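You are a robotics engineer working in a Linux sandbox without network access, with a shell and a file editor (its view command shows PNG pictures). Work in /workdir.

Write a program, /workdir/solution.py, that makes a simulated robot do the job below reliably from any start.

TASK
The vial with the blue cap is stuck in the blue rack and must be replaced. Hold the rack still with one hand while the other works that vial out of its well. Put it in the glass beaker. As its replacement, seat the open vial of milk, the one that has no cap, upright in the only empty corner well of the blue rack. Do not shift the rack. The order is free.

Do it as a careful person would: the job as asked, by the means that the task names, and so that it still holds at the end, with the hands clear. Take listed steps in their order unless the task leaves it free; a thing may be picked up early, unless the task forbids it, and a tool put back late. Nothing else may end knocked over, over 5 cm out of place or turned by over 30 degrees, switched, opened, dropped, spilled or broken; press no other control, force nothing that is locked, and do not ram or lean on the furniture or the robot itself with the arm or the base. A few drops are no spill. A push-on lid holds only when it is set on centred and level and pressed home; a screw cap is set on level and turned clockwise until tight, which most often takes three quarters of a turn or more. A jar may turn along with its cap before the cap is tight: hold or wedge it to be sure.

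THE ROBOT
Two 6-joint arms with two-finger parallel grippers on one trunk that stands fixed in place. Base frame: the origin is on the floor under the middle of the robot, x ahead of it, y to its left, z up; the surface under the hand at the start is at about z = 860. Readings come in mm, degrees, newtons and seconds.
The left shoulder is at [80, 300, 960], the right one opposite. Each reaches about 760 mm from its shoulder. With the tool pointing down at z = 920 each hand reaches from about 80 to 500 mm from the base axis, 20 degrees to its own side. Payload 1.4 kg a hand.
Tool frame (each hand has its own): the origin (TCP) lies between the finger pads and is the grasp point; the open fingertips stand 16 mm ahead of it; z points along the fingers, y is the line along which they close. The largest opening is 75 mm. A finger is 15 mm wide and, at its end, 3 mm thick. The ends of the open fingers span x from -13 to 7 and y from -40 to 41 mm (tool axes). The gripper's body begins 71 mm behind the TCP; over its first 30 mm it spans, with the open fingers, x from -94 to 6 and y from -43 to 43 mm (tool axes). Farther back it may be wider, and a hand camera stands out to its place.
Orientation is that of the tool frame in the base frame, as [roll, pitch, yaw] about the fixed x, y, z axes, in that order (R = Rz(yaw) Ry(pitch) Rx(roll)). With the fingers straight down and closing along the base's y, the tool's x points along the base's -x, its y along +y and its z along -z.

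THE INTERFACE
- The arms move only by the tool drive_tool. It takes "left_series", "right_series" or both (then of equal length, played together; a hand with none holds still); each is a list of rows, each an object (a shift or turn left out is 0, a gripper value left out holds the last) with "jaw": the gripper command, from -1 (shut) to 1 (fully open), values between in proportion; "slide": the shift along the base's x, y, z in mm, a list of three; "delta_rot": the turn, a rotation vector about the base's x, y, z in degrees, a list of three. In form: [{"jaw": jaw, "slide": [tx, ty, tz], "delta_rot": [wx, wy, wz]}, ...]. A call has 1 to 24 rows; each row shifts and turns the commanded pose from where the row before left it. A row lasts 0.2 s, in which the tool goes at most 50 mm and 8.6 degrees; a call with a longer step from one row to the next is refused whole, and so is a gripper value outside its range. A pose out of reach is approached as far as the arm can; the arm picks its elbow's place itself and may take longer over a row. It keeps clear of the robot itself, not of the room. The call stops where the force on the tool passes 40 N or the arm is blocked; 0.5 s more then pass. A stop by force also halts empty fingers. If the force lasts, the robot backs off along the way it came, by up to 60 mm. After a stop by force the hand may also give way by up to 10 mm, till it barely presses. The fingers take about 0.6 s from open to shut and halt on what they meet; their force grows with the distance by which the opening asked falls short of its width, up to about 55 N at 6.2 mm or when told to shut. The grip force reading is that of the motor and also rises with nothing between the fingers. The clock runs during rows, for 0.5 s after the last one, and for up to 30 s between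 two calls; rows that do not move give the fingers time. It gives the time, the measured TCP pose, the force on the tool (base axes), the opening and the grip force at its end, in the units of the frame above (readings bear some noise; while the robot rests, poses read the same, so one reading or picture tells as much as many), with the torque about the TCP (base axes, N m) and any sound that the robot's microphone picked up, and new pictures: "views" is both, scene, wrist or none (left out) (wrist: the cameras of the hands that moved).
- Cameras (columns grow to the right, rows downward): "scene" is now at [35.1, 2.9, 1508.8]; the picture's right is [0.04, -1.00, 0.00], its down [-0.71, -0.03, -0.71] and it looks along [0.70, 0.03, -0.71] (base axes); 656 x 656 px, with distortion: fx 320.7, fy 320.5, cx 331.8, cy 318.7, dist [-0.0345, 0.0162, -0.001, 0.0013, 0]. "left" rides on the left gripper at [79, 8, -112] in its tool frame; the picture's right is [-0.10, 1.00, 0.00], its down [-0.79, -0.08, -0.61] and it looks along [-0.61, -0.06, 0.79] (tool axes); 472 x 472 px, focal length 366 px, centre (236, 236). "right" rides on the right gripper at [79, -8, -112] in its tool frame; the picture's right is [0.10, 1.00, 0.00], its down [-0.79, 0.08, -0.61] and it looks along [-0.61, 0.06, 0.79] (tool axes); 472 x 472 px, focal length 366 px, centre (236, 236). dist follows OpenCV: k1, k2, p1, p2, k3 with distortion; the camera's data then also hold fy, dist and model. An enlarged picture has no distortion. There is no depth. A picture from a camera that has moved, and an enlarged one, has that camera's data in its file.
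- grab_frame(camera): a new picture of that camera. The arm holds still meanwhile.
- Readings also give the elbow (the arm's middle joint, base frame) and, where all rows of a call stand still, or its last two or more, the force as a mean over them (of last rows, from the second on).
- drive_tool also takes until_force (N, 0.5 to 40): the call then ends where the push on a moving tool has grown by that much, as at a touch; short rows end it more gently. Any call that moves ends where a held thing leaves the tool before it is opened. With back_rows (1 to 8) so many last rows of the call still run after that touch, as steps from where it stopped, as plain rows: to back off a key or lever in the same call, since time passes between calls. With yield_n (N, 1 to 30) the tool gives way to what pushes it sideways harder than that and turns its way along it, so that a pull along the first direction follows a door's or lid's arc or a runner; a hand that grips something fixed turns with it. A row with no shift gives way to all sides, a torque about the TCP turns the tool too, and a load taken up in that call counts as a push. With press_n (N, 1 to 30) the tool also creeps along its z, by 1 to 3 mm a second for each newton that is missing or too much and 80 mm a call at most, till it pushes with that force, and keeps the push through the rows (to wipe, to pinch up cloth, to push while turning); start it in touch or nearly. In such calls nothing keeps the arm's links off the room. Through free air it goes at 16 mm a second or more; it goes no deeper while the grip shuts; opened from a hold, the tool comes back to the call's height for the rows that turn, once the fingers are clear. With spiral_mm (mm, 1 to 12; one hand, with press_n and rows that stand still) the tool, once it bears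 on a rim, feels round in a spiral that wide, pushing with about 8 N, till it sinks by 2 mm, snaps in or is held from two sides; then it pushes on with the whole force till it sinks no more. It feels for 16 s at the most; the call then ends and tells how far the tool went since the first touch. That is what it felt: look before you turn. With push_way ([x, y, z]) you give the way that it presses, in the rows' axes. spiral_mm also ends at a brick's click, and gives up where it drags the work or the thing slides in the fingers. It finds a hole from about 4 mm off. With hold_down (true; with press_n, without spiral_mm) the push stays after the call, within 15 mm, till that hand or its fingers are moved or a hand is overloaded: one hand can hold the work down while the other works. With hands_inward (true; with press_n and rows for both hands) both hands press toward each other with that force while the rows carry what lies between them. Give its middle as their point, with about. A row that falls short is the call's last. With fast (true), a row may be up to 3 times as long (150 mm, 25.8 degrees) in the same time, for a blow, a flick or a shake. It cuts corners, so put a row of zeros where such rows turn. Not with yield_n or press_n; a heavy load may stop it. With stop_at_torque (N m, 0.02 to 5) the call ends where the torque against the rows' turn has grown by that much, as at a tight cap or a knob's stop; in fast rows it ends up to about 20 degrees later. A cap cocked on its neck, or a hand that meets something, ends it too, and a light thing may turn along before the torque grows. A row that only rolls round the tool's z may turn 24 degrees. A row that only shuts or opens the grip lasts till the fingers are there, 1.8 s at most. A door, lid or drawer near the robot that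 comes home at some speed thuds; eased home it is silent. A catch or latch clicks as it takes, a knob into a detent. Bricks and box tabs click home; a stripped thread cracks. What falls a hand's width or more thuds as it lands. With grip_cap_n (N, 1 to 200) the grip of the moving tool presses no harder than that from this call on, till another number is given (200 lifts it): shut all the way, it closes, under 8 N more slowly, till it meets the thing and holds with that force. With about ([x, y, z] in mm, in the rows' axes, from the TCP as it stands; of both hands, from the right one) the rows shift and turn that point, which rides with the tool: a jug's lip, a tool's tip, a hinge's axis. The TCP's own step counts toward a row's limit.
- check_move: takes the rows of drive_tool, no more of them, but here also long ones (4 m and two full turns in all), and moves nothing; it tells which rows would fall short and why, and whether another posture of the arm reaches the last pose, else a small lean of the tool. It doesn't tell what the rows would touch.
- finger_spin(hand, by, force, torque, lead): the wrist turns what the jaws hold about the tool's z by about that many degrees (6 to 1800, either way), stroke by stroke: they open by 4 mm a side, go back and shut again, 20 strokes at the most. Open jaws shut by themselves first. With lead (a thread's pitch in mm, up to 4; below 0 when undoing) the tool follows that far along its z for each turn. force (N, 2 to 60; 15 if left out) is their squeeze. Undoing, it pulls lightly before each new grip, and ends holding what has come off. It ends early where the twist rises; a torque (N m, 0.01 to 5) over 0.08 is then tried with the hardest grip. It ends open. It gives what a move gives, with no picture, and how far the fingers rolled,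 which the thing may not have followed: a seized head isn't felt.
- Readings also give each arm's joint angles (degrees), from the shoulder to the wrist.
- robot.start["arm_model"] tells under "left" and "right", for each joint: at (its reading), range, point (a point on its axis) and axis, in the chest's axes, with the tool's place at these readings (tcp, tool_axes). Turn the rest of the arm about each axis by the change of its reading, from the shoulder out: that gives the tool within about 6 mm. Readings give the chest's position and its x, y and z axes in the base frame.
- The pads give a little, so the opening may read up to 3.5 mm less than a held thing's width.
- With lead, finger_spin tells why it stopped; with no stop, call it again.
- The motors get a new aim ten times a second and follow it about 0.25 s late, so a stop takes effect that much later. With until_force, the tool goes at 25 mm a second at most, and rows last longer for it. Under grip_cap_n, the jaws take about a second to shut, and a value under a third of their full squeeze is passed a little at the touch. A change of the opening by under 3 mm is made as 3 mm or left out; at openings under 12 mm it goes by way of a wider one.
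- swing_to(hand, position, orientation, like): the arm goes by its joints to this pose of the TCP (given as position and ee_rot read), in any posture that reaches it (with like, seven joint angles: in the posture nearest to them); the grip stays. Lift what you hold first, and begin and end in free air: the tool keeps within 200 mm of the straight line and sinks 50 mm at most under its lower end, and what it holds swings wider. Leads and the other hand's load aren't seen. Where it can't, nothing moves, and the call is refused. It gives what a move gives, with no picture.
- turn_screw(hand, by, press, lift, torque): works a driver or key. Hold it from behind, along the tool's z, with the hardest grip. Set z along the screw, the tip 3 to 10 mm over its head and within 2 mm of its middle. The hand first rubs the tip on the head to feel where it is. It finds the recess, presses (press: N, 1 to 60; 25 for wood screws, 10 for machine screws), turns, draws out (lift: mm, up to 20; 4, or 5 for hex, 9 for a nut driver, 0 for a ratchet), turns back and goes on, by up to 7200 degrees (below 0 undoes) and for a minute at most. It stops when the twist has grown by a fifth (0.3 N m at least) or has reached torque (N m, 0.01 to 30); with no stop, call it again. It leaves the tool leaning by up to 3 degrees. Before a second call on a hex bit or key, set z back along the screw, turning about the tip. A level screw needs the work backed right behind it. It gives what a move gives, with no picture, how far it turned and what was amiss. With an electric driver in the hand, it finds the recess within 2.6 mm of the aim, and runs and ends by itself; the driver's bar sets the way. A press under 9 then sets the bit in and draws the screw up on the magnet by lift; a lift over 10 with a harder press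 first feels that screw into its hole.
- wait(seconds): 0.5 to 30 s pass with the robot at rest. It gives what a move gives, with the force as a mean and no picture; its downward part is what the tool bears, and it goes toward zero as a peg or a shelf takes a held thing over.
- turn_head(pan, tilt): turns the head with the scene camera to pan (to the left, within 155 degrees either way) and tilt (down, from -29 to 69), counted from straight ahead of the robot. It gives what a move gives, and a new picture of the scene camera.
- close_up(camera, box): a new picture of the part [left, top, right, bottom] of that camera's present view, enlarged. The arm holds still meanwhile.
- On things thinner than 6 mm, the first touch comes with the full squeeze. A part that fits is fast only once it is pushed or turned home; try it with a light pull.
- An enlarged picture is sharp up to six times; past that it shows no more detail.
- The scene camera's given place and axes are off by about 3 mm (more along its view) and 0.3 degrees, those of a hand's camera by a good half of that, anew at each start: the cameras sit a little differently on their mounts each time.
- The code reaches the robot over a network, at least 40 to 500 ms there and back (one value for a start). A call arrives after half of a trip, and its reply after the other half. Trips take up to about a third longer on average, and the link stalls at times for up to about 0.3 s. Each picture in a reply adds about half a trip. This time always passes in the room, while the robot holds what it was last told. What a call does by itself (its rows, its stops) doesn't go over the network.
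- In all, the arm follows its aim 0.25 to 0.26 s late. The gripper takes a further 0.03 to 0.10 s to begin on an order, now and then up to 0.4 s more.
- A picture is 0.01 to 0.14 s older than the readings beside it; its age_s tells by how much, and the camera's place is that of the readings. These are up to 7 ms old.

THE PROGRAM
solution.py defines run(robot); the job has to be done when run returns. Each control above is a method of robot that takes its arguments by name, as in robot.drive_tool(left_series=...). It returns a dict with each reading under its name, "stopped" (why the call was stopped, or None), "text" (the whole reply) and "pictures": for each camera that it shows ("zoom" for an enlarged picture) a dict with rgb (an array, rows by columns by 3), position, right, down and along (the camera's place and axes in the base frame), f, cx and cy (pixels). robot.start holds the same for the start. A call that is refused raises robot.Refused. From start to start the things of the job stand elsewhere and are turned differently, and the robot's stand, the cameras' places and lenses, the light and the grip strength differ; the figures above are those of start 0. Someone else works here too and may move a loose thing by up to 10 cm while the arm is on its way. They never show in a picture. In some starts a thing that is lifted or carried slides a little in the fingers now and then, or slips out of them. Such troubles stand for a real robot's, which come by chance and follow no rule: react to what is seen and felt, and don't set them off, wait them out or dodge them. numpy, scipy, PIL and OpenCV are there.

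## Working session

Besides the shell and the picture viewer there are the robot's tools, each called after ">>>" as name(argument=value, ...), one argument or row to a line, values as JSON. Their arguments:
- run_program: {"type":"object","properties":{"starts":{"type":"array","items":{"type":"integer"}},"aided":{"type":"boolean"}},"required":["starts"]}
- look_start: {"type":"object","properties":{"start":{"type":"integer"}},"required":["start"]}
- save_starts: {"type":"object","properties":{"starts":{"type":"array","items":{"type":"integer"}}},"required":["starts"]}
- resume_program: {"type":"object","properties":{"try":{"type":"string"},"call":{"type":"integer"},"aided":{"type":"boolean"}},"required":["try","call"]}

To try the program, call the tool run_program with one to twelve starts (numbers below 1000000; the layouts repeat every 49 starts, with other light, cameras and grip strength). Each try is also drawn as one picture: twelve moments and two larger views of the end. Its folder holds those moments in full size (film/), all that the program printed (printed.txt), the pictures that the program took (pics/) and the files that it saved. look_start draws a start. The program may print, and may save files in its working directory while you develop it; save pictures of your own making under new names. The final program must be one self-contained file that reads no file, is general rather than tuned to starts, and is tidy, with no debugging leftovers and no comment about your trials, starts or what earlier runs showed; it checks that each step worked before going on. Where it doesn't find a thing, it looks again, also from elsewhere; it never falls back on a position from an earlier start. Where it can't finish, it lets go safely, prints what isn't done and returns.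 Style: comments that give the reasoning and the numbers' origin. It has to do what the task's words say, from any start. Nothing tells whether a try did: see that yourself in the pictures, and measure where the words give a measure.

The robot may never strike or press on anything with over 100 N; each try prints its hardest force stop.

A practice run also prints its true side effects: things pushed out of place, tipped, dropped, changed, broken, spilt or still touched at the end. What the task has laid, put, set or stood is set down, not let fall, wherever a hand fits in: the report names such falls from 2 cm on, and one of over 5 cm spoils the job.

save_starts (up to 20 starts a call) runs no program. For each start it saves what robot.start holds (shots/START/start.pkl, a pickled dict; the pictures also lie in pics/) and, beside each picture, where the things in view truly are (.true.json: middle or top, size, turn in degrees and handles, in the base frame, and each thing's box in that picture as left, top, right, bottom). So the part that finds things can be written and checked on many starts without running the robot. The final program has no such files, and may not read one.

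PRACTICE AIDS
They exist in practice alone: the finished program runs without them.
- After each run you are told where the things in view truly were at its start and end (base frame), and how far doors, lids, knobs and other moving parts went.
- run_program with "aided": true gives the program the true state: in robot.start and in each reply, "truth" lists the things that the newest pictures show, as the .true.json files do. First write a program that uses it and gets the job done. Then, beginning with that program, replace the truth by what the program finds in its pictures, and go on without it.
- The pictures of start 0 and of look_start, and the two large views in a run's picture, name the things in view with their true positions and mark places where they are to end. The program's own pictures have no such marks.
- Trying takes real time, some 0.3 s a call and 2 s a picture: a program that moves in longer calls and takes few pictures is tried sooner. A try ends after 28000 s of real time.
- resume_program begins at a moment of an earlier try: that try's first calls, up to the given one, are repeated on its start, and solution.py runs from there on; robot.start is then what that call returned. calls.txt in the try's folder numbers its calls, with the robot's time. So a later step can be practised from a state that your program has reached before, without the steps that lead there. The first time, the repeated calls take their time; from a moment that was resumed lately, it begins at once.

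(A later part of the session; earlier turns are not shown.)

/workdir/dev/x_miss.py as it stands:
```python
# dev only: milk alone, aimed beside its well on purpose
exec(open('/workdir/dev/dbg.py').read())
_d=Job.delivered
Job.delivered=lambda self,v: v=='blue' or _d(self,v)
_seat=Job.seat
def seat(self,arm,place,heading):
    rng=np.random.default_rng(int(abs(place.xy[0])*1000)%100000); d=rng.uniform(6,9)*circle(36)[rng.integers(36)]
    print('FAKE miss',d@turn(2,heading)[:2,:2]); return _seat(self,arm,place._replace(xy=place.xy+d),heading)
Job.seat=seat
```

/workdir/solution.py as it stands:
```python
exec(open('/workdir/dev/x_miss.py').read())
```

```bash
cd /workdir && cp dev/candidate_051.py solution.py && md5sum solution.py && wc -l solution.py src/*.py && diff -r dev/src_051 src | head -200
```

```text
ddb6cc14677c4e75eac856dbc82d8fd8  solution.py
  1698 solution.py
   176 src/1_geometry.py
   434 src/2_vision.py
   281 src/3_plan.py
   282 src/4_arm.py
   544 src/5_job.py
  3415 total
diff -r dev/src_051/4_arm.py src/4_arm.py
233a234,235
>         if self.load and self.load.vial == "milk":      # it would run over at a lean of 66 degrees
>             score -= 1000 * ((Q @ self.load.axis)[:, 2] < np.cos(np.radians(40)))
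diff -r dev/src_051/5_job.py src/5_job.py
273a274,291
>     def enter_well(self, arm, well, heading):
>         """Get the vial's foot into a well, trying a little to each side if it meets the rim. Gives the well as felt.
> 
>         A steep hand's camera sees no wells from here, which leaves its place in doubt by 7 mm and its height by 10.
>         """
>         stops = []      # the heights at which the vial has stopped: the highest is the rim's
>         for aside in ((0, 0), (0, 6), (0, -6), (5, 3), (-5, -3), (5, -3), (-5, 3), (0, 0)):
>             tried, rim = well._replace(xy=well.xy + turn(2, heading)[:2, :2] @ aside), max(stops, default=RACK_TOP - 4)
>             arm.inspect_load()
>             arm.settle(*self.over(arm, tried, heading, max(rim, RACK_TOP) + 5), within=1.5, tries=3)
>             self.lower(arm, tried, heading, rim - 12, 4)
>             foot = arm.held()[0]
>             if foot[2] < rim - 10:
>                 return well._replace(xy=foot[:2])
>             stops.append(foot[2])
>             arm.shift(36 * UP, pace=5)
>         raise Trouble("the vial of milk did not go into its well")
> 
405,415c423,426
<         for _ in range(3):
<             arm.inspect_load()
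<             arm.settle(*self.over(arm, place, heading, RACK_TOP + 8), within=2)
<             arm.learn(arm.view())
<             arm.inspect_load()
<             arm.settle(*self.over(arm, place, heading, RACK_TOP + 5), within=1.5, tries=3)
<             if self.lower(arm, place, heading, RACK_TOP - 12, 4):
<                 break
<             arm.shift(36 * UP, pace=5)      # it stands on the rim
<         else:
<             raise Trouble("the vial of milk did not go into its well")
---
>         arm.inspect_load()
>         arm.settle(*self.over(arm, place, heading, RACK_TOP + 8), within=2)
>         arm.learn(arm.view())
>         place = self.enter_well(arm, place, heading)
```

```bash
cd /workdir && cat src/5_job.py
```

```text
# ---------------------------------------------------------------------------------------------
# The job.
# ---------------------------------------------------------------------------------------------
HOLD_FORCE = 9.0        # N on the rack: well over the joints' friction, and what the soft arm can keep up
# N. Only the blue vial's cap stands out of the rack far enough to be gripped, and it is a push-on cap:
# held lightly, it swivels between the pads when the glass meets something, and is not prised off.
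GRIP_FORCE = {"blue": 12, "milk": 30}
ATTEMPTS = 8            # trips and fresh starts allowed for each vial
NAMES = {"blue": "blue-capped vial", "milk": "vial of milk", "beaker": "beaker"}


class Job:
    def __init__(self, robot):
        self.link, self.world = Link(robot), World()
        self.arms = {hand: Arm(self.link, hand, self.world) for hand in SIDE}
        for hand, arm in self.arms.items():
            arm.partner = self.arms[OTHER[hand]]
        self.pan, self.overview = None, None    # where the head looks, and its picture from there
        self.corner = None                      # the well that the milk goes into
        self.pressing = {}                      # for a hand that holds the rack down, its command before it pressed
        self.parked = set()

    def carrier(self):
        return next((arm for arm in self.arms.values() if arm.load), None)

    # Looking with the head.

    def turn_head(self, pan):
        if pan != self.pan:
            self.pan, self.overview = pan, View(self.link.call("turn_head", pan=pan, tilt=48)["pictures"]["scene"])

    def close_up(self, xy, radius):
        """An enlarged picture, free of distortion, of what lies within a radius of a point."""
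        point, size = at_height(xy, BENCH + 50), self.overview.rgb.shape[0]
        half = min(size // 2, radius * self.overview.f / ((point - self.overview.position) @ self.overview.axes[:, 2]))
        return self.link.close_up("scene", np.clip(self.overview.pixels(point), half, size - half), half)

    def locate_rack(self, near):
        """Measure the rack's pose in a close-up and give that picture, or None if it is not there."""
        world, view = self.world, self.close_up(near, 260)
        found = find_rack(view)
        if found is None:
            return None
        world.rack_xy, yaw = found
        # The grid looks the same after half a turn; keep the wells' numbers as they were.
        world.rack_yaw = yaw if world.rack_yaw is None else world.rack_yaw + (yaw - world.rack_yaw + 90) % 180 - 90
        if world.contents is None:
            world.contents = read_wells(view, world)
        prior = np.diag(1 / np.array([8, 8, 0.3, 0.03, 0.03, 2]) ** 2)
        step, _, _, matched = fit_rack(view, world, at_height(world.rack_xy, RACK_TOP), np.zeros(6), prior, (5, 3, 2, 2))
        if matched > 100:
            world.rack_xy, world.rack_yaw = world.rack_xy - step[:2], world.rack_yaw - step[5]
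        return view

    def survey(self):
        """Find the bench's edge, the rack and its empty corner well, turning the head till they show."""
        world = self.world
        for pan in (0, 15, -15, 30, -30, 50, -50):
            self.turn_head(pan)
            view = self.close_up((turn(2, pan) @ [560, 70, 0])[:2], 540)
            rack, bench, world.contents = find_rack(view), survey_bench(view), None
            if rack and bench and self.locate_rack(rack[0]):
                corners = [k for k in CORNERS if world.contents[k] == EMPTY]
                if len(corners) == 1:
                    self.corner, (world.edge, world.spots) = corners[0], bench
                    return
        raise Hopeless("the blue rack with its one empty corner well was not found")

    def searches(self, last):
        """Pictures to search for a thing, each with the middle and half width of the area it covers."""
        if last is not None:
            yield self.close_up(last, 200), last, 150
        areas = np.array([[590.0, -180], [590, 130], [590, 440], [590, -480]])
        for near in areas[:2]:
            yield self.close_up(near, 300), near, 250
        for near in areas[::-1]:
            self.turn_head(round(np.degrees(np.arctan2(near[1], near[0]))))
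            yield self.close_up(near, 300), near, 250
        for arm in self.arms.values():      # the hands see behind what hides it from the head
            if not arm.load:
                near = np.array([560.0, 100 * SIDE[arm.hand]]) if last is None else last
                heading = bearing(arm.hand, near)
                self.parked.discard(arm.hand)
                arm.travel(shoulder(arm.hand) + turn(2, heading) @ [380, 0, 200], tool_axes(heading, 12))
                view = arm.corrected(arm.view())
                self.park(arm)
                yield view, near, 200

    def locate(self, name):
        """Find the beaker or a vial on the bench, and note where it stands; forget it if it is nowhere."""
        # Scores at which the search ends, and at which its best find is still worth a hand's closer look.
        find, sure, least = {"beaker": (find_beaker, 0.38, 0.3), "milk": (find_milk, 0.75, 0.62), "blue": (find_cap, 0.4, 0.3)}[name]
        pan, best, last = self.pan, None, self.world.standing.get(name, self.world.lost.get(name))
        for view, near, span in self.searches(last):
            xy, score = find(view, self.world, near, span)
            # Things are moved by 100 mm at most: a faint likeness farther off than that is something else.
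            if score > sure or score > least and (last is None or length(xy - last) < 130):
                best, least = xy, score
            if score > sure:
                break
        self.turn_head(pan)
        self.world.standing.pop(name, None)
        if best is None:
            self.world.lost[name] = last
        else:
            self.world.standing[name] = best

    def look_round(self):
        """See where everything is now: things get moved, and vials slip."""
        world, held = self.world, self.carrier() and self.carrier().load.vial
        view = self.locate_rack(world.rack_xy)
        if view is None and (rack := find_rack(self.close_up(world.rack_xy, 540))):
            view = self.locate_rack(rack[0])
        if view is None:
            raise Hopeless("the blue rack is no longer to be seen")
        self.locate("beaker")
        world.contents[(world.contents == BLUE) | (world.contents == MILK)] = EMPTY
        if held != "blue" and "blue" not in world.standing:
            world.contents[read_wells(view, world) == BLUE] = BLUE
        if held != "blue" and BLUE not in world.contents:
            self.locate("blue")
        if milk_seated(view, world, self.corner):
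            world.contents[self.corner] = MILK
            world.standing.pop("milk", None)
        elif held != "milk":
            self.locate("milk")

    def delivered(self, vial):
        if vial == "milk":
            return self.world.contents[self.corner] == MILK
        places = [self.world.standing.get(name) for name in ("blue", "beaker")]
        return all(xy is not None for xy in places) and length(places[0] - places[1]) < BEAKER_R - 8

    # Moving the hands.

    @staticmethod
    def parking_pose(hand, tilt=30.0):
        """High and to the side, out of the head camera's view of the bench."""
        heading = 37 * SIDE[hand]
        return shoulder(hand) + turn(2, heading) @ [300 + 3 * max(0, tilt - 30), 0, 120], tool_axes(heading, tilt)

    def rise(self, arm):
        """From the start pose: straight up past the things' tops, then to the side."""
        p, R = arm.aim
        arm.shift([0, 0, max(0, CAP_TOP + 25 - p[2])], pace=30)
        q, Q = self.parking_pose(arm.hand)
        arm.shift(q - arm.aim[0], to_rotvec(Q @ R.T), pace=30)
        self.parked.add(arm.hand)

    def withdraw(self):
        """Bring both hands out of the way from wherever they are; the one on the rack goes last."""
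        for arm in sorted(self.arms.values(), key=lambda a: a.hand in self.pressing):
            if arm.hand in self.parked:
                continue
            if arm.hand in self.pressing:
                self.let_go_of_rack(arm)
            elif arm.load and arm.held()[0][2] < CARRY_HEIGHT - 10:
                arm.shift((CARRY_HEIGHT + 8 - arm.held()[0][2]) * UP, pace=6)
            elif not arm.load and arm.pose()[0][2] < CAP_TOP + 20:
                self.back_off(arm)
            self.park(arm)

    def park(self, arm):
        arm.travel(*self.parking_pose(arm.hand, arm.grip().tilt if arm.load else 30))
        self.parked.add(arm.hand)
        if length(arm.lag()) > 15:      # not in free air, unless a stop has left the command elsewhere than noted
            arm.aim = arm.read()

    @staticmethod
    def back_off(arm):
        """Lift open fingers away. At first only up: the arm's weight makes the lift begin late."""
        z = arm.pose()[0][2]
        for _ in range(3):
            arm.shift(18 * UP, pace=4)
            if arm.pose()[0][2] > z + 5:
                break
        p, R = arm.pose()
        arm.shift(backed_off(p, R, 55.0, 0.3)[0] - p, pace=8)

    def calibrate(self, arm, p, R):
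        """Look at the rack from near a pose, so that the hand knows where it truly is there."""
        def worth(shown, steepness):
            return 25 * np.minimum((shown * np.clip(steepness - 0.25, 0, 0.4) / 0.4).sum(1), 6)

        wells = at_height(self.world.from_rack(WELLS[self.world.contents == EMPTY]), RACK_TOP)
        for pose in arm.lookouts(p, R, wells, worth):
            arm.travel(*pose, gap=None if arm.load else OPEN_GAP)
            if arm.learn(arm.view()):
                return
        raise Trouble(f"the {arm.hand} hand's camera could not make out the rack")

    def face(self, arm, p, R, place, radius, low, high):
        """Pictures from poses near a given one, where the hand's camera shows all of an upright cylinder."""
        if not arm.error.looks:
            self.calibrate(arm, *pressing_pose(self.world.rack_xy, bearing(arm.hand, self.world.rack_xy), 40, 30))
        points = np.vstack([at_height(place.xy + circle(6, radius), z) for z in (low, high)])
        for pose in arm.lookouts(p, R, points, lambda shown, steepness: 12 * shown.sum(1), (place.name,)):
            arm.travel(*pose, gap=None if arm.load else OPEN_GAP)
            yield arm.corrected(arm.view())

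    def hold_rack(self, arm, xy, heading, tilt):
        """Set the shut fingertips on the rack's top and press down."""
        self.calibrate(arm, *pressing_pose(xy, heading, tilt))
        arm.travel(*pressing_pose(xy, heading, tilt, 34))
        arm.learn(arm.view())
        arm.drive([], gap=0.0)
        arm.settle(*pressing_pose(xy, heading, tilt, 16), within=4)
        arm.settle(*pressing_pose(xy, heading, tilt, 6), within=2)
        arm.shift([0, 0, -8])
        self.pressing[arm.hand] = arm.aim
        arm.push(at_height(xy, RACK_TOP), -HOLD_FORCE * UP)

    def let_go_of_rack(self, arm):
        p, R = self.pressing[arm.hand]
        arm.shift(p - arm.aim[0], to_rotvec(R @ arm.aim[1].T), pace=12)
        del self.pressing[arm.hand]
        arm.shift(50 * UP, pace=8)

    @staticmethod
    def over(arm, place, heading, z):
        """The tool pose that has the vial's bottom at a height over a place, as it now sits in the hand."""
        grip = arm.grip()
        lost = arm.reach_lost(*holding_pose(grip, at_height(place.xy, z), heading, lean_needed(arm.hand, grip, place, heading, z)))
        R = tool_axes(heading, grip.tilt + lean_needed(arm.hand, grip, place, heading, z, lost))
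        R = R @ from_rotvec(np.degrees(np.cross(arm.load.axis, UP @ tool_axes(0, grip.tilt))))
        return at_height(place.xy, z) - R @ arm.load.bottom, R

    @staticmethod
    def grasp(arm, vial, bottom):
        """Shut the fingers on an upright vial and note how it sits in them."""
        arm.drive([], gap=0.0, rest=3, grip_cap_n=GRIP_FORCE[vial])
        if abs(arm.reading("finger_gap") - WIDTH[vial] + 1.5) > 3.5:
            arm.drive([], gap=OPEN_GAP, rest=2)
            raise Trouble(f"the fingers missed the {NAMES[vial]}")
        p, R = arm.pose()
        arm.load = Load(vial, (bottom - p) @ R * [1, 0, 1], UP @ R * [1, 0, 1])

    def release_height(self, arm, place, heading):
        """How low the vial, as it now sits in the hand, can go before the opened fingers lack room."""
        heights = place.floor + np.arange(2, FALLS[-1] + 3)
        joints = np.array([arm.joints(self.over(arm, place, heading, z)) for z in heights])
        clear = self.world.clearance(*arm_balls(arm.hand, joints, RELEASE_GAP[arm.load.vial]), (place.name,))
        return heights[np.argmax(np.minimum(clear, 0))]

    def let_go(self, arm, gap):
        arm.load = None
        arm.drive([], gap=gap, rest=2)
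        self.back_off(arm)

    def raise_to(self, arm, trip, z, pace):
        """Follow the way up out of the trip's source, from wherever the vial is now."""
        now = arm.held()[0][2]
        steps = np.linspace(now, z, max(3, int(abs(z - now) / pace) + 1) + 1)
        poses = [self.over(arm, trip.source, trip.source_heading, h) for h in steps]
        (p0, R0), (q, Q) = poses[0], arm.aim
        arm.drive([(q + p - p0, R @ R0.T @ Q) for p, R in poses[1:]])

    def steer(self, arm, place, heading, z):
        """One stride to a height, taking out part of what the vial is off a place. Gives the rise commanded."""
        slide, spin = arm.miss(*self.over(arm, place, heading, z))
        arm.shift(slide * [0.6, 0.6, 1], 0.6 * spin, pace=2.5)
        return slide[2]

    def lower(self, arm, place, heading, z, stride):
        """Lower the vial over a place, stride by stride. False if it meets something above that height."""
        owed = 0.0      # how far the command has gone down without the vial following
        while (now := arm.held()[0][2]) > z + 1.5:
            if owed > 10 and arm.lag()[2] > 15:     # the joints' friction alone holds the hand back by up to 11 mm
                return False
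            rise = self.steer(arm, place, heading, max(now - np.clip(0.6 * (now - z), 4, stride), z - 1))
            owed = max(0.0, owed - rise - 2 * (now - arm.held()[0][2]))
        return True

    def enter_well(self, arm, well, heading):
        """Get the vial's foot into a well, trying a little to each side if it meets the rim. Gives the well as felt.

        A steep hand's camera sees no wells from here, which leaves its place in doubt by 7 mm and its height by 10.
        """
        stops = []      # the heights at which the vial has stopped: the highest is the rim's
        for aside in ((0, 0), (0, 6), (0, -6), (5, 3), (-5, -3), (5, -3), (-5, 3), (0, 0)):
            tried, rim = well._replace(xy=well.xy + turn(2, heading)[:2, :2] @ aside), max(stops, default=RACK_TOP - 4)
            arm.inspect_load()
            arm.settle(*self.over(arm, tried, heading, max(rim, RACK_TOP) + 5), within=1.5, tries=3)
            self.lower(arm, tried, heading, rim - 12, 4)
            foot = arm.held()[0]
            if foot[2] < rim - 10:
                return well._replace(xy=foot[:2])
            stops.append(foot[2])
            arm.shift(36 * UP, pace=5)
        raise Trouble("the vial of milk did not go into its well")

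    def work_loose(self, arm, well, heading):
        """Draw the vial up its well in short strides, steering it off the wall, on which its foot catches."""
        for _ in range(30):
            if self.link.cap_off:
                self.press_cap_on(arm, well, heading)
            now = arm.held()[0][2]
            if now > RACK_TOP + 12:
                return
            if arm.lag()[2] < -45:      # a pull of 10 N: more would lift the rack against the other hand
                break
            self.steer(arm, well, heading, now + (4 if now < WELL_FLOOR + 20 else 12))
        raise Trouble("the blue-capped vial did not come out")

    def press_cap_on(self, arm, well, heading):
        """Put the cap back on its vial. A push slides the soft hand forward, so start short of the well."""
        for aside in (0, 1.5, -1.5, 0):
            short = well._replace(xy=well.xy + turn(2, heading)[:2, :2] @ [-4, aside])
            arm.settle(*self.over(arm, short, heading, WELL_FLOOR + 16), within=1.2, tries=8)
            for _ in range(9):
                arm.shift(-6 * UP, pace=1.5)
                if not self.link.cap_off:
                    return arm.slacken()
            arm.shift(54 * UP, pace=4)
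        raise Hopeless("the blue cap came off and did not go back on")

    # The steps.

    def pull_out(self, trip, hold):
        """Work the blue vial out of its well while the other hand holds the rack down."""
        arm, holder = self.arms[trip.hand], self.arms[OTHER[trip.hand]]
        bottom = at_height(trip.source.xy, WELL_FLOOR)
        p, R = holding_pose(trip.grip, bottom, trip.source_heading)
        self.parked.clear()
        self.hold_rack(holder, *hold)
        self.calibrate(arm, p, R)
        arm.travel(*backed_off(p, R, 40.0))
        arm.learn(arm.view())
        arm.settle(*backed_off(p, R, 12.0), within=4)
        arm.learn(arm.view())
        arm.settle(p + UP, R, within=2)
        self.grasp(arm, "blue", bottom)
        try:
            self.work_loose(arm, trip.source, trip.source_heading)
        except Trouble:
            arm.slacken()
            if arm.load:
                self.let_go(arm, OPEN_GAP)
            raise
        self.world.contents[trip.source.name] = EMPTY
        self.let_go_of_rack(holder)
        self.raise_to(arm, trip, CARRY_HEIGHT + 4, 6)
        self.park(holder)

    def pick_up(self, trip, vial):
        """Take a vial that stands on the bench, looking at it from ever nearer."""
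        arm, bottom = self.arms[trip.hand], at_height(trip.source.xy, BENCH)
        self.parked.discard(arm.hand)
        views = self.face(arm, *holding_pose(trip.grip, bottom, trip.source_heading), trip.source, 24, BENCH + 5, BENCH + CAPPED_H)
        for doubt, back, within in ((16, 28.0, 5), (8, 0.0, 2.5), (4, 0.0, 1.5)):
            fits = (fit_vial(view, vial, bottom, UP, doubt, 1) for view in views or [arm.corrected(arm.view())])
            # The hand's height is known to 10 mm: what fits only well above or below the bench is no vial.
            bottom = next((found for found, _, clarity in fits if clarity > CLEAR and abs(found[2] - BENCH) < 16), None)
            if bottom is None:
                raise Trouble(f"the {NAMES[vial]} is not where it was")
            p, R = backed_off(*holding_pose(trip.grip, bottom, trip.source_heading), back)
            if back:
                arm.travel(p, R)
            arm.settle(p, R, within=within)
            views = None
        self.grasp(arm, vial, bottom)
        del self.world.standing[vial]
        self.raise_to(arm, trip, CARRY_HEIGHT + 4, 7)

    def stand(self, arm, place, heading):
        """Stand the vial on the bench: lower it till it sinks no more."""
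        vial = arm.load.vial
        arm.travel(*self.over(arm, place, heading, CARRY_HEIGHT + 4))
        arm.inspect_load()
        arm.settle(*self.over(arm, place, heading, BENCH + 50), within=10)
        arm.inspect_load()
        arm.settle(*self.over(arm, place, heading, BENCH + 18), within=4)
        self.lower(arm, place, heading, BENCH - 16, 4)
        if arm.held()[0][2] > BENCH + 14:
            raise Trouble(f"the {NAMES[vial]} met something above the bench")
        arm.slacken()
        self.world.standing[vial] = arm.held()[0][:2]
        self.let_go(arm, WIDTH[vial] + 18)

    def put_in_beaker(self, arm, place, heading):
        """Lower the blue vial into the beaker as far as the fingers allow, keeping its rim in sight."""
        def sight(views, span, heights):
            for view in views:
                found, share = next(find_rims(view, place.xy, span, np.arange(-heights, heights + 1, 2.0) - 2))
                if share > 0.28:
                    return view.position, found
            raise Trouble("the beaker is not where it was")

        # From afar the rim's height and distance are easily confused: take only its direction, to
        # the height at which its dark line shows, and weigh that evenly with the head's measurement.
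        eye, rim = sight(self.face(arm, *self.over(arm, place, heading, CARRY_HEIGHT), place, BEAKER_R + 6, BEAKER_RIM, BEAKER_RIM), 30, 10)
        seen = (eye + (rim - eye) * (BEAKER_RIM - 4 - eye[2]) / (rim - eye)[2])[:2]
        if length(seen - place.xy) > 22:
            raise Trouble("the beaker is not where it was")
        place = self.world.beaker((seen + place.xy) / 2)
        arm.travel(*self.over(arm, place, heading, CARRY_HEIGHT))
        arm.inspect_load()
        arm.settle(*self.over(arm, place, heading, BEAKER_RIM + 6), within=4)
        if not self.lower(arm, place, heading, BEAKER_RIM - 30, 9):
            raise Trouble("the blue-capped vial did not go into the beaker")
        rim = sight([arm.corrected(arm.view())], 16, 6)[1]
        place = self.world.beaker(rim[:2] + 2 * turn(2, heading)[:2, 0])     # from close by it looks 2 mm too near
        arm.inspect_load()
        self.lower(arm, place, heading, self.release_height(arm, place, heading) + rim[2] - BEAKER_RIM, 10)
        arm.view()  #DBG
        arm.load, self.world.standing["blue"] = None, place.xy
        for gap in (RELEASE_GAP["blue"], RELEASE_GAP["blue"] - 4):
            arm.drive([], gap=gap, rest=2)
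            arm.shift(34 * UP, pace=4)
            found, share = next(find_rims(arm.corrected(arm.view()), rim[:2], 14, rim[2] - BEAKER_RIM + np.arange(-6, 27, 2.0)))
            if share < 0.2 or found[2] < rim[2] + 9:
                break
            arm.shift(-34 * UP, pace=4)     # the fingers have wedged in the rim and taken the beaker along
        self.back_off(arm)

    def seat(self, arm, place, heading):
        """Lower the milk into its well, which leaves it 1.5 mm of play, as far as the fingers allow."""
        self.calibrate(arm, *self.over(arm, place, heading, CARRY_HEIGHT))
        arm.inspect_load()
        arm.travel(*self.over(arm, place, heading, CARRY_HEIGHT))
        arm.settle(*self.over(arm, place, heading, RACK_TOP + 18), within=4)
        arm.learn(arm.view())
        arm.inspect_load()
        arm.settle(*self.over(arm, place, heading, RACK_TOP + 8), within=2)
        arm.learn(arm.view())
        place = self.enter_well(arm, place, heading)
        self.lower(arm, place, heading, self.release_height(arm, place, heading), 8)
        arm.view()  #DBG
        self.let_go(arm, RELEASE_GAP["milk"])

    def tip_in(self, arm, place, heading):
        """The arm reaches this well only with the milk leaning back: bring its foot to the mouth and let it slide in."""
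        self.calibrate(arm, *self.over(arm, place, heading, CARRY_HEIGHT))
        arm.inspect_load()
        arm.travel(*self.over(arm, place, heading, CARRY_HEIGHT))
        for above, within in ((24, 3), (12, 1.5)):
            arm.inspect_load()
            arm.settle(*self.over(arm, place, heading, RACK_TOP + above), within=within)
        arm.inspect_load()
        self.lower(arm, place, heading, RACK_TOP + 4, 4)    # any lower, and the hand's camera rests on the rack
        arm.view()  #DBG
        print('   tip', arm.grip(), arm.held()[0] - at_height(place.xy, RACK_TOP), arm.joints())  #DBG
        if length(arm.held()[0] - at_height(place.xy, RACK_TOP + 4)) > 6:
            raise Trouble("the vial of milk did not come near enough to its well")
        self.let_go(arm, RELEASE_GAP["milk"])

    # The plan.

    def routes(self, vial, source, held=None):
        if vial == "blue" and "beaker" not in self.world.standing:
            raise Trouble("the beaker was not found")
        goal = self.world.beaker() if vial == "blue" else self.world.well(self.corner)
        routes = plan_routes(self.world, vial, source, goal, held)
        if not routes and vial == "milk":
            routes = plan_routes(self.world, vial, source, self.world.far_well(self.corner), held)
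        if not routes:
            raise Trouble(f"no hand can bring the {NAMES[vial]} to its place")
        return routes

    @contextlib.contextmanager
    def visiting(self, hand, place, heading):
        """Note a visit that fails, so that the next plan tries another heading or the other hand."""
        try:
            yield
        except Trouble:
            self.world.setbacks.append((hand, place.xy, heading))
            raise

    def take(self, vial):
        """Get a vial into the hand from which its best route leads on. Gives that hand's trip."""
        world = self.world
        if vial in world.standing:
            trip = self.routes(vial, on_bench(vial, world.standing[vial]))[0][0]
            with self.visiting(trip.hand, trip.source, trip.source_heading):
                self.pick_up(trip, vial)
        elif vial == "blue" and BLUE in world.contents:
            routes = self.routes(vial, world.well(int(np.argmax(world.contents == BLUE))))
            firsts = filter(None, (next((r for r in routes if r[0].hand == hand), None) for hand in SIDE))
            (trip, *_), hold = min(((r, plan_hold(world, r[0])) for r in firsts), key=lambda o: route_cost(o[0]) + o[1][0])
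            if not np.isfinite(hold[0]):
                raise Trouble("no hand can hold the rack while the other pulls")
            with self.visiting(trip.hand, trip.source, trip.source_heading):
                self.pull_out(trip, hold[1:])
        else:
            raise Trouble(f"the {NAMES[vial]} is not seen standing anywhere")
        return trip

    def advance(self, vial):
        """Make one trip with a vial: to its goal, or to a place on the bench on the way there."""
        trip = None if self.carrier() else self.take(vial)
        arm = self.carrier()
        self.parked.discard(arm.hand)
        arm.inspect_load()
        if trip is None or np.abs(np.subtract(arm.grip(), trip.grip)).max() > 6:
            trip = self.routes(vial, None, (arm.hand, arm.grip()))[0][0]
        leave = self.stand if trip.goal.name == vial else self.put_in_beaker if vial == "blue" else self.seat
        leave = self.tip_in if trip.goal.far else leave
        with self.visiting(arm.hand, trip.goal, trip.goal_heading):
            leave(arm, trip.goal, trip.goal_heading)

    def put_down(self):
        arm = self.carrier()
        self.parked.discard(arm.hand)
        self.stand(arm, *plan_put_down(self.world, arm.load.vial, arm.hand, arm.grip()))

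    def attempt(self, step, *arguments):
        """Try a step; then, however it went, clear the hands and look at what has come of it."""
        for action in (lambda: step(*arguments), self.withdraw, self.withdraw, self.look_round):
            try:
                action()
            except Trouble as trouble:
                print(f"Setback: {trouble}.")

    def work(self):
        """Do the job. Gives what is not done."""
        try:
            for arm in self.arms.values():
                self.rise(arm)
            self.survey()
            rack = self.world.from_rack(PEGS)
            self.look_round()
            for vial in ("blue", "milk"):
                for _ in range(ATTEMPTS):
                    if not self.delivered(vial):
                        self.attempt(self.advance, vial)
                for _ in range(2):
                    if self.carrier():
                        self.attempt(self.put_down)
        except (Trouble, Hopeless) as trouble:
            with contextlib.suppress(Trouble):
                if self.carrier():
                    self.put_down()
                    self.withdraw()
            return [f"the vials are not exchanged, since {trouble}"]
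        undone = [text for vial, text in (("blue", "the blue-capped vial is not in the beaker"),
                                          ("milk", "the vial of milk is not in the corner well")) if not self.delivered(vial)]
        undone += ["the blue cap has come off"] * self.link.cap_off
        shifted = length(self.world.from_rack(PEGS) - rack).max()
        return undone + [f"the rack has shifted by {shifted:.0f} mm"] * int(shifted > 8)


def run(robot):
    undone = Job(robot).work()
    print("Not done: " + "; ".join(undone) + "." if undone else "Done: both vials are seen in their places.")
```

```bash
cd /workdir && cat src/4_arm.py
```

```text
# ---------------------------------------------------------------------------------------------
# Moving. Poses passed to an Arm are true ones; it turns them into what its motors should read.
# ---------------------------------------------------------------------------------------------
class Trouble(Exception):
    """A step did not work out, but may after a fresh look."""


class Hopeless(Exception):
    """There is no way to go on."""


# A vial in the hand: which one, and its bottom and axis in tool axes.
Load = namedtuple("Load", "vial bottom axis")


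class Link:
    """The robot, and its newest readings."""

    def __init__(self, robot):
        self.robot, self.readings = robot, robot.start
        self.cap_off = False        # by ear: a push-on cap pops as it comes off and snaps as it goes home

    def call(self, control, **arguments):
        try:
            reply = getattr(self.robot, control)(**arguments)
        except self.robot.Refused as refusal:
            raise Trouble(f"{control} was refused: {refusal}") from refusal
        if "left_position" in reply:
            self.readings = reply
        heard = str(reply.get("heard"))
        self.cap_off = "pop" in heard or self.cap_off and "snap" not in heard
        return reply

    def close_up(self, camera, middle, half):
        box = [int(v) for v in (*(middle - half), *(middle + half))]
        return View(self.call("close_up", camera=camera, box=box)["pictures"]["zoom"])


class ReadingError:
    """How an arm's true tool pose differs from the one read, learnt from looks at the rack.

    A Gaussian process: each joint is off by some degrees throughout, by a little more that changes
    with the posture, and by its play; the rack's own place, from the head camera, is off as well.
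    """
    JOINT_PARTS = ((2.0, np.inf), (0.35, 30.0), (0.08, 1.5))    # degrees off; degrees of joint travel it lasts for
    RACK_PART = np.diag([5.0, 5.0, 3.0, 0.2, 0.2, 0.4]) ** 2

    def __init__(self, hand):
        self.hand, self.looks = hand, []

    def covariance(self, first, second):
        (joints_a, slopes_a), (joints_b, slopes_b) = first, second
        apart = length(joints_a - joints_b)
        return sum(size**2 * np.exp(-0.5 * (apart / span) ** 2) for size, span in self.JOINT_PARTS) * slopes_a @ slopes_b.T + self.RACK_PART

    def add(self, joints, information, evidence):
        # Neighbouring rim points err together, so that about a dozen count as one.
        values, vectors = np.linalg.eigh(information)
        scale = np.sqrt(np.maximum(values, 1e-9))
        self.looks.append(((joints, jacobian(self.hand, joints)), (vectors * scale).T / 3.5, vectors.T @ evidence / scale / 3.5))
        self.gram = np.linalg.inv(np.eye(6 * len(self.looks)) + np.block(
            [[A @ self.covariance(a, b) @ B.T for b, B, _ in self.looks] for a, A, _ in self.looks]))

    def at(self, joints):
        """The shift and turn from the read pose to the true one, and their covariance."""
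        here = (joints, jacobian(self.hand, joints))
        spread = self.covariance(here, here)
        if not self.looks:
            return np.zeros(6), spread
        cross = np.hstack([self.covariance(here, b) @ B.T for b, B, _ in self.looks])
        return cross @ self.gram @ np.concatenate([y for _, _, y in self.looks]), spread - cross @ self.gram @ cross.T


class Arm:
    def __init__(self, link, hand, world):
        self.link, self.hand, self.world = link, hand, world
        self.error = ReadingError(hand)
        self.aim = self.read()      # the commanded pose, from which the robot counts each row
        self.gap = FULL_GAP         # the commanded opening
        self.load = None
        self.partner = None         # the other arm
        view, (p, R) = View(link.readings["pictures"][hand]), self.aim
        self.camera = view.placed((view.position - p) @ R, R.T @ view.axes)     # in tool axes

    def reading(self, name):
        return self.link.readings[f"{self.hand}_{name}"]

    def read(self):
        return np.array(self.reading("position"), float), Rotation.from_euler("xyz", self.reading("ee_rot"), degrees=True).as_matrix()

    def joints(self, pose=None):
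        return joints_for(self.hand, *(pose or self.read()))[0]

    def pose(self):
        p, R = self.read()
        error = self.error.at(self.joints())[0]
        return p + error[:3], from_rotvec(error[3:]) @ R

    def as_read(self, p, R):
        """What the motors read when the tool truly has this pose."""
        pose = p, R
        for _ in range(3):
            error = self.error.at(self.joints(pose))[0]
            pose = p - error[:3], from_rotvec(-error[3:]) @ R
        return pose

    def reach_lost(self, p, R):
        """How much nearer to full stretch the motors will take the arm to be at a pose than it seems."""
        return joints_for(self.hand, p, R)[1] - joints_for(self.hand, *self.as_read(p, R))[1]

    def within_reach(self, p, R):
        """A command that is out of reach would fall short by an unknown amount, so shorten it here."""
        joints = self.joints((p, R))
        joints += max(0.0, 6 - joints[2]) * np.array([0, -0.5, 1, -0.5, 0, 0])      # a bend that keeps the arm's line
        return pose_at(self.hand, np.clip(joints, JOINT_LOW - 6, JOINT_HIGH + 6))

    def drive(self, poses, gap=None, rest=0, **options):
        """Command a row to each pose, then some that stand still."""
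        rows, aims = [], [self.aim]
        for pose in poses:
            p, R = self.within_reach(*pose)
            slide, spin = p - aims[-1][0], to_rotvec(R @ aims[-1][1].T)
            parts = int(max(length(slide) / 48, length(spin) / 8.4)) + 1
            for _ in range(parts):
                rows.append({"slide": (slide / parts).tolist(), "delta_rot": (spin / parts).tolist()})
                aims.append((aims[-1][0] + slide / parts, from_rotvec(spin / parts) @ aims[-1][1]))
        rows += [{} for _ in range(max(rest, 1 - len(rows)))]
        if gap is not None:
            self.gap, rows[0]["jaw"] = gap, float(2 * gap / FULL_GAP - 1)
        for first in range(0, len(rows), 24):
            reply = self.link.call("drive_tool", **{f"{self.hand}_series": rows[first:first + 24]}, **options)
            if reply["stopped"]:
                self.aim = self.read()
                break
        else:
            self.aim = aims[-1]
        if self.load and self.reading("finger_gap") < WIDTH[self.load.vial] - 12:      # it has slipped out
            self.world.lost[self.load.vial], self.load = self.held()[0][:2], None
        if reply["stopped"]:
            raise Trouble(f"the {self.hand} hand was stopped: {reply['stopped']}")

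    def shift(self, slide, spin=(0, 0, 0), pace=1.0, **options):
        """Move the command by a step, at a pace in mm a row."""
        rows = min(22, max(3, int(np.ceil(max(length(slide), 2.5 * length(spin)) / pace))))
        p, R = self.aim
        self.drive([(p + s * np.asarray(slide), from_rotvec(s * np.asarray(spin)) @ R) for s in np.arange(1, rows + 1) / rows], **options)

    def lag(self):
        """How far the hand is from its command."""
        return self.read()[0] - self.aim[0]

    def slacken(self):
        """Command the pose that the hand has, so that it neither presses nor jumps on letting go."""
        self.shift(self.lag() - 3 * UP, to_rotvec(self.read()[1] @ self.aim[1].T), pace=6)

    def miss(self, p, R):
        now_p, now_R = self.pose()
        return p - now_p, to_rotvec(R @ now_R.T)

    def settle(self, p, R, within=1.5, tries=5):
        """Creep onto a pose. The joints stick and then overshoot, so ask for part of each miss."""
        for _ in range(tries):
            slide, spin = self.miss(p, R)
            if length(slide) < within and length(spin) < within:
                break
            self.shift(0.65 * slide, 0.65 * spin, pace=max(1.0, length(slide) / 8))
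            if length(self.lag()) > 25:     # in free air, friction and load hold it back by 17 mm at most
                self.slacken()
                raise Trouble(f"the {self.hand} hand met something in its way")

    def push(self, point, force, rows=10, **options):
        """Wind the joints up by what each gives under a force at a point, so that the hand stays put.

        Commanding the point itself into a surface would mostly bend the soft wrist and slide the tip.
        """
        joints, slopes = self.joints(self.aim), jacobian(self.hand, self.joints())
        at_point = slopes[:3] + np.cross(np.radians(slopes[3:].T), point - self.pose()[0]).T
        wind = np.degrees(np.degrees(force @ at_point) / 1000 / JOINT_STIFFNESS)
        # A hand that trails its command by some 90 mm counts as blocked, and the push is dropped.
        wind *= min(1, 70 / length(pose_at(self.hand, joints + wind)[0] - self.read()[0]))
        self.drive([pose_at(self.hand, joints + s * wind) for s in np.arange(1, rows + 1) / rows], **options)

    def balls(self, joints):
        centres, radii = arm_balls(self.hand, joints, max(self.gap, self.reading("finger_gap")))
        if self.load:
            p, R = pose_at(self.hand, joints)
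            vial = p[..., None, :] + (self.load.bottom + np.array([[14.0], [45.0]]) * self.load.axis) @ np.swapaxes(R, -1, -2)
            centres, radii = np.concatenate([centres, vial], -2), np.append(radii, [VIAL_R + 1] * 2)
        return centres, radii

    def clearance(self, joints):
        """How far the arm would be, at these joint angles, from the things and from the other arm."""
        (ours, our_radii), (theirs, their_radii) = self.balls(joints), self.partner.balls(self.partner.joints(self.partner.pose()))
        apart = (length(ours[..., None, :] - theirs) - our_radii[:, None] - their_radii).min((-1, -2))
        return np.minimum(self.world.clearance(ours, our_radii), apart - 10)

    def path(self, p, R):
        """Joint angles that swing to a pose, in an arch as high as it takes to pass over things."""
        start, end = self.joints(self.pose()), self.joints((p, R))
        far = max(length(p - self.pose()[0]) / (24 if self.load else 36), np.abs(end - start).max() / 6)
        share = (1 - np.cos(np.pi * np.linspace(0, 1, int(1.5 * far) + 4))) / 2
        paths = [start + np.outer(share, end - start) + np.outer(arch * np.sqrt(np.sin(np.pi * share).clip(0)), [0, -1, 0, 0.6, 0, 0])
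                 for arch in (0, 2, 4, 7, 11, 16)]
        clear = [self.clearance(path) for path in paths]
        wanted = np.minimum(14, clear[0][0] + share * (clear[0][-1] - clear[0][0]) + 40 * share * (1 - share))
        return paths[np.argmax([min(0, (c - wanted).min() + 1) for c in clear])], share

    def travel(self, p, R, gap=None):
        path, share = self.path(p, R)
        poses = [self.as_read(*pose_at(self.hand, joints)) for joints in path]
        # Begin from the present command rather than the reading, or the first row would jerk.
        slide, spin = self.aim[0] - poses[0][0], to_rotvec(self.aim[1] @ poses[0][1].T)
        self.drive([(q + s * slide, from_rotvec(s * spin) @ Q) for (q, Q), s in zip(poses, 1 - share)][1:], gap=gap)

    def lookouts(self, p, R, points, worth, skip=()):
        """Poses near a given one and above everything, from which the camera sees some points, best first.

        Worth rates a pose by which of the points it shows and by the sine of how steeply it sees them.
        """
        back, up, tilt, swerve = grid((20, 50, 80, 120, 180), (20, 55, 90), (15, 25, 35, 45, 52), (-25, 0, 25)).reshape(-1, 4).T
        heading = np.degrees(np.arctan2(R[1, 2], R[0, 2]))
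        q, Q = p + turn(2, heading)[:, 0] * -back[:, None] + up[:, None] * UP, tool_axes(heading + swerve, tilt)
        joints, slack = joints_for(self.hand, q, Q)
        sight = points - (q + Q @ self.camera.position)[:, None]
        x, y, z = np.moveaxis(sight @ Q @ self.camera.axes, -1, 0)
        shown = (np.abs(x) < 0.55 * z) & (y > -0.55 * z) & (y < 0.1 * z)      # the fingers fill the rest
        shown &= ~self.world.hidden(q + Q @ self.camera.position, points, skip)
        if self.load:
            vial = self.load.bottom + np.outer([0, 25, 50], self.load.axis) - self.camera.position
            ways = sight @ Q / length(sight)[..., None]
            shown &= length(np.cross(ways[..., None, :], vial)).min(-1) > VIAL_R + 4
        score = worth(shown, -sight[..., 2] / length(sight)) - length(joints - self.joints((p, R)))
        centres, radii = self.balls(joints)
        if self.load and self.load.vial == "milk":      # it would run over at a lean of 66 degrees
            score -= 1000 * ((Q @ self.load.axis)[:, 2] < np.cos(np.radians(40)))
        score -= 1000 * ((slack < 12) | (self.clearance(joints) < 18) | ((centres[..., 2] - radii).min(1) < CAP_TOP))
        return [(q[k], Q[k]) for k in np.argsort(-score)[[0, 4, 12]]]

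    def view(self):
        """A picture of this hand's camera at rest, its pose as read."""
        return View(self.link.call("drive_tool", views="wrist", **{f"{self.hand}_series": [{}, {}]})["pictures"][self.hand])

    def corrected(self, view):
        return view.moved(self.error.at(self.joints())[0], self.read()[0])

    def held(self):
        """The bottom and the axis of the vial in the hand, in the base frame."""
        p, R = self.pose()
        return p + R @ self.load.bottom, R @ self.load.axis

    def grip(self):
        """How the vial sits in the hand, in the planner's terms."""
        _, bottom, axis = self.load
        return Grip(np.degrees(np.arctan2(-axis[0], -axis[2])), bottom @ np.cross([0, 1, 0], axis), -bottom @ axis)

    def inspect_load(self):
        """Measure in a close-up how the vial sits in the fingers: it may have slid."""
        (vial, bottom, axis), (p, R) = self.load, self.pose()
        radius, height, angle, _ = edge_points(vial)
        pixels = self.camera.pixels(on_vial(self.camera.position, bottom[None], axis, radius + 10, height - 10 * (height < 7), angle)[0])
        half = min(np.ptp(pixels, axis=0).max(), len(self.camera.rgb)) / 2
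        middle = np.clip((pixels.min(0) + pixels.max(0)) / 2, half, len(self.camera.rgb) - half)
        bottom, axis, clarity = fit_vial(self.corrected(self.link.close_up(self.hand, middle, half)), vial, *self.held(), 6, 6)
        if clarity > CLEAR:
            self.load = Load(vial, (bottom - p) @ R, axis @ R)

    def learn(self, view):
        """Learn the reading's error from the wells in a picture. Gives how many rim points matched."""
        pivot, joints = self.read()[0], self.joints()
        expected, spread = self.error.at(joints)
        expecting, prior = view.moved(expected, pivot), np.linalg.inv(9 * spread)
        guesses = [np.zeros(6)]
        if np.trace(spread[:3, :3]) > 5**2:
            guesses += rack_guesses(expecting, self.world, pivot + expected[:3])
        fits = [fit_rack(expecting, self.world, pivot + expected[:3], guess, prior) for guess in guesses]
        step, information, evidence, matched = max(fits, key=lambda fit: fit[3])
        if matched < 30 or step @ prior @ step > 9:
            return 0
        self.error.add(joints, information, evidence + information @ expected)
        return matched
```

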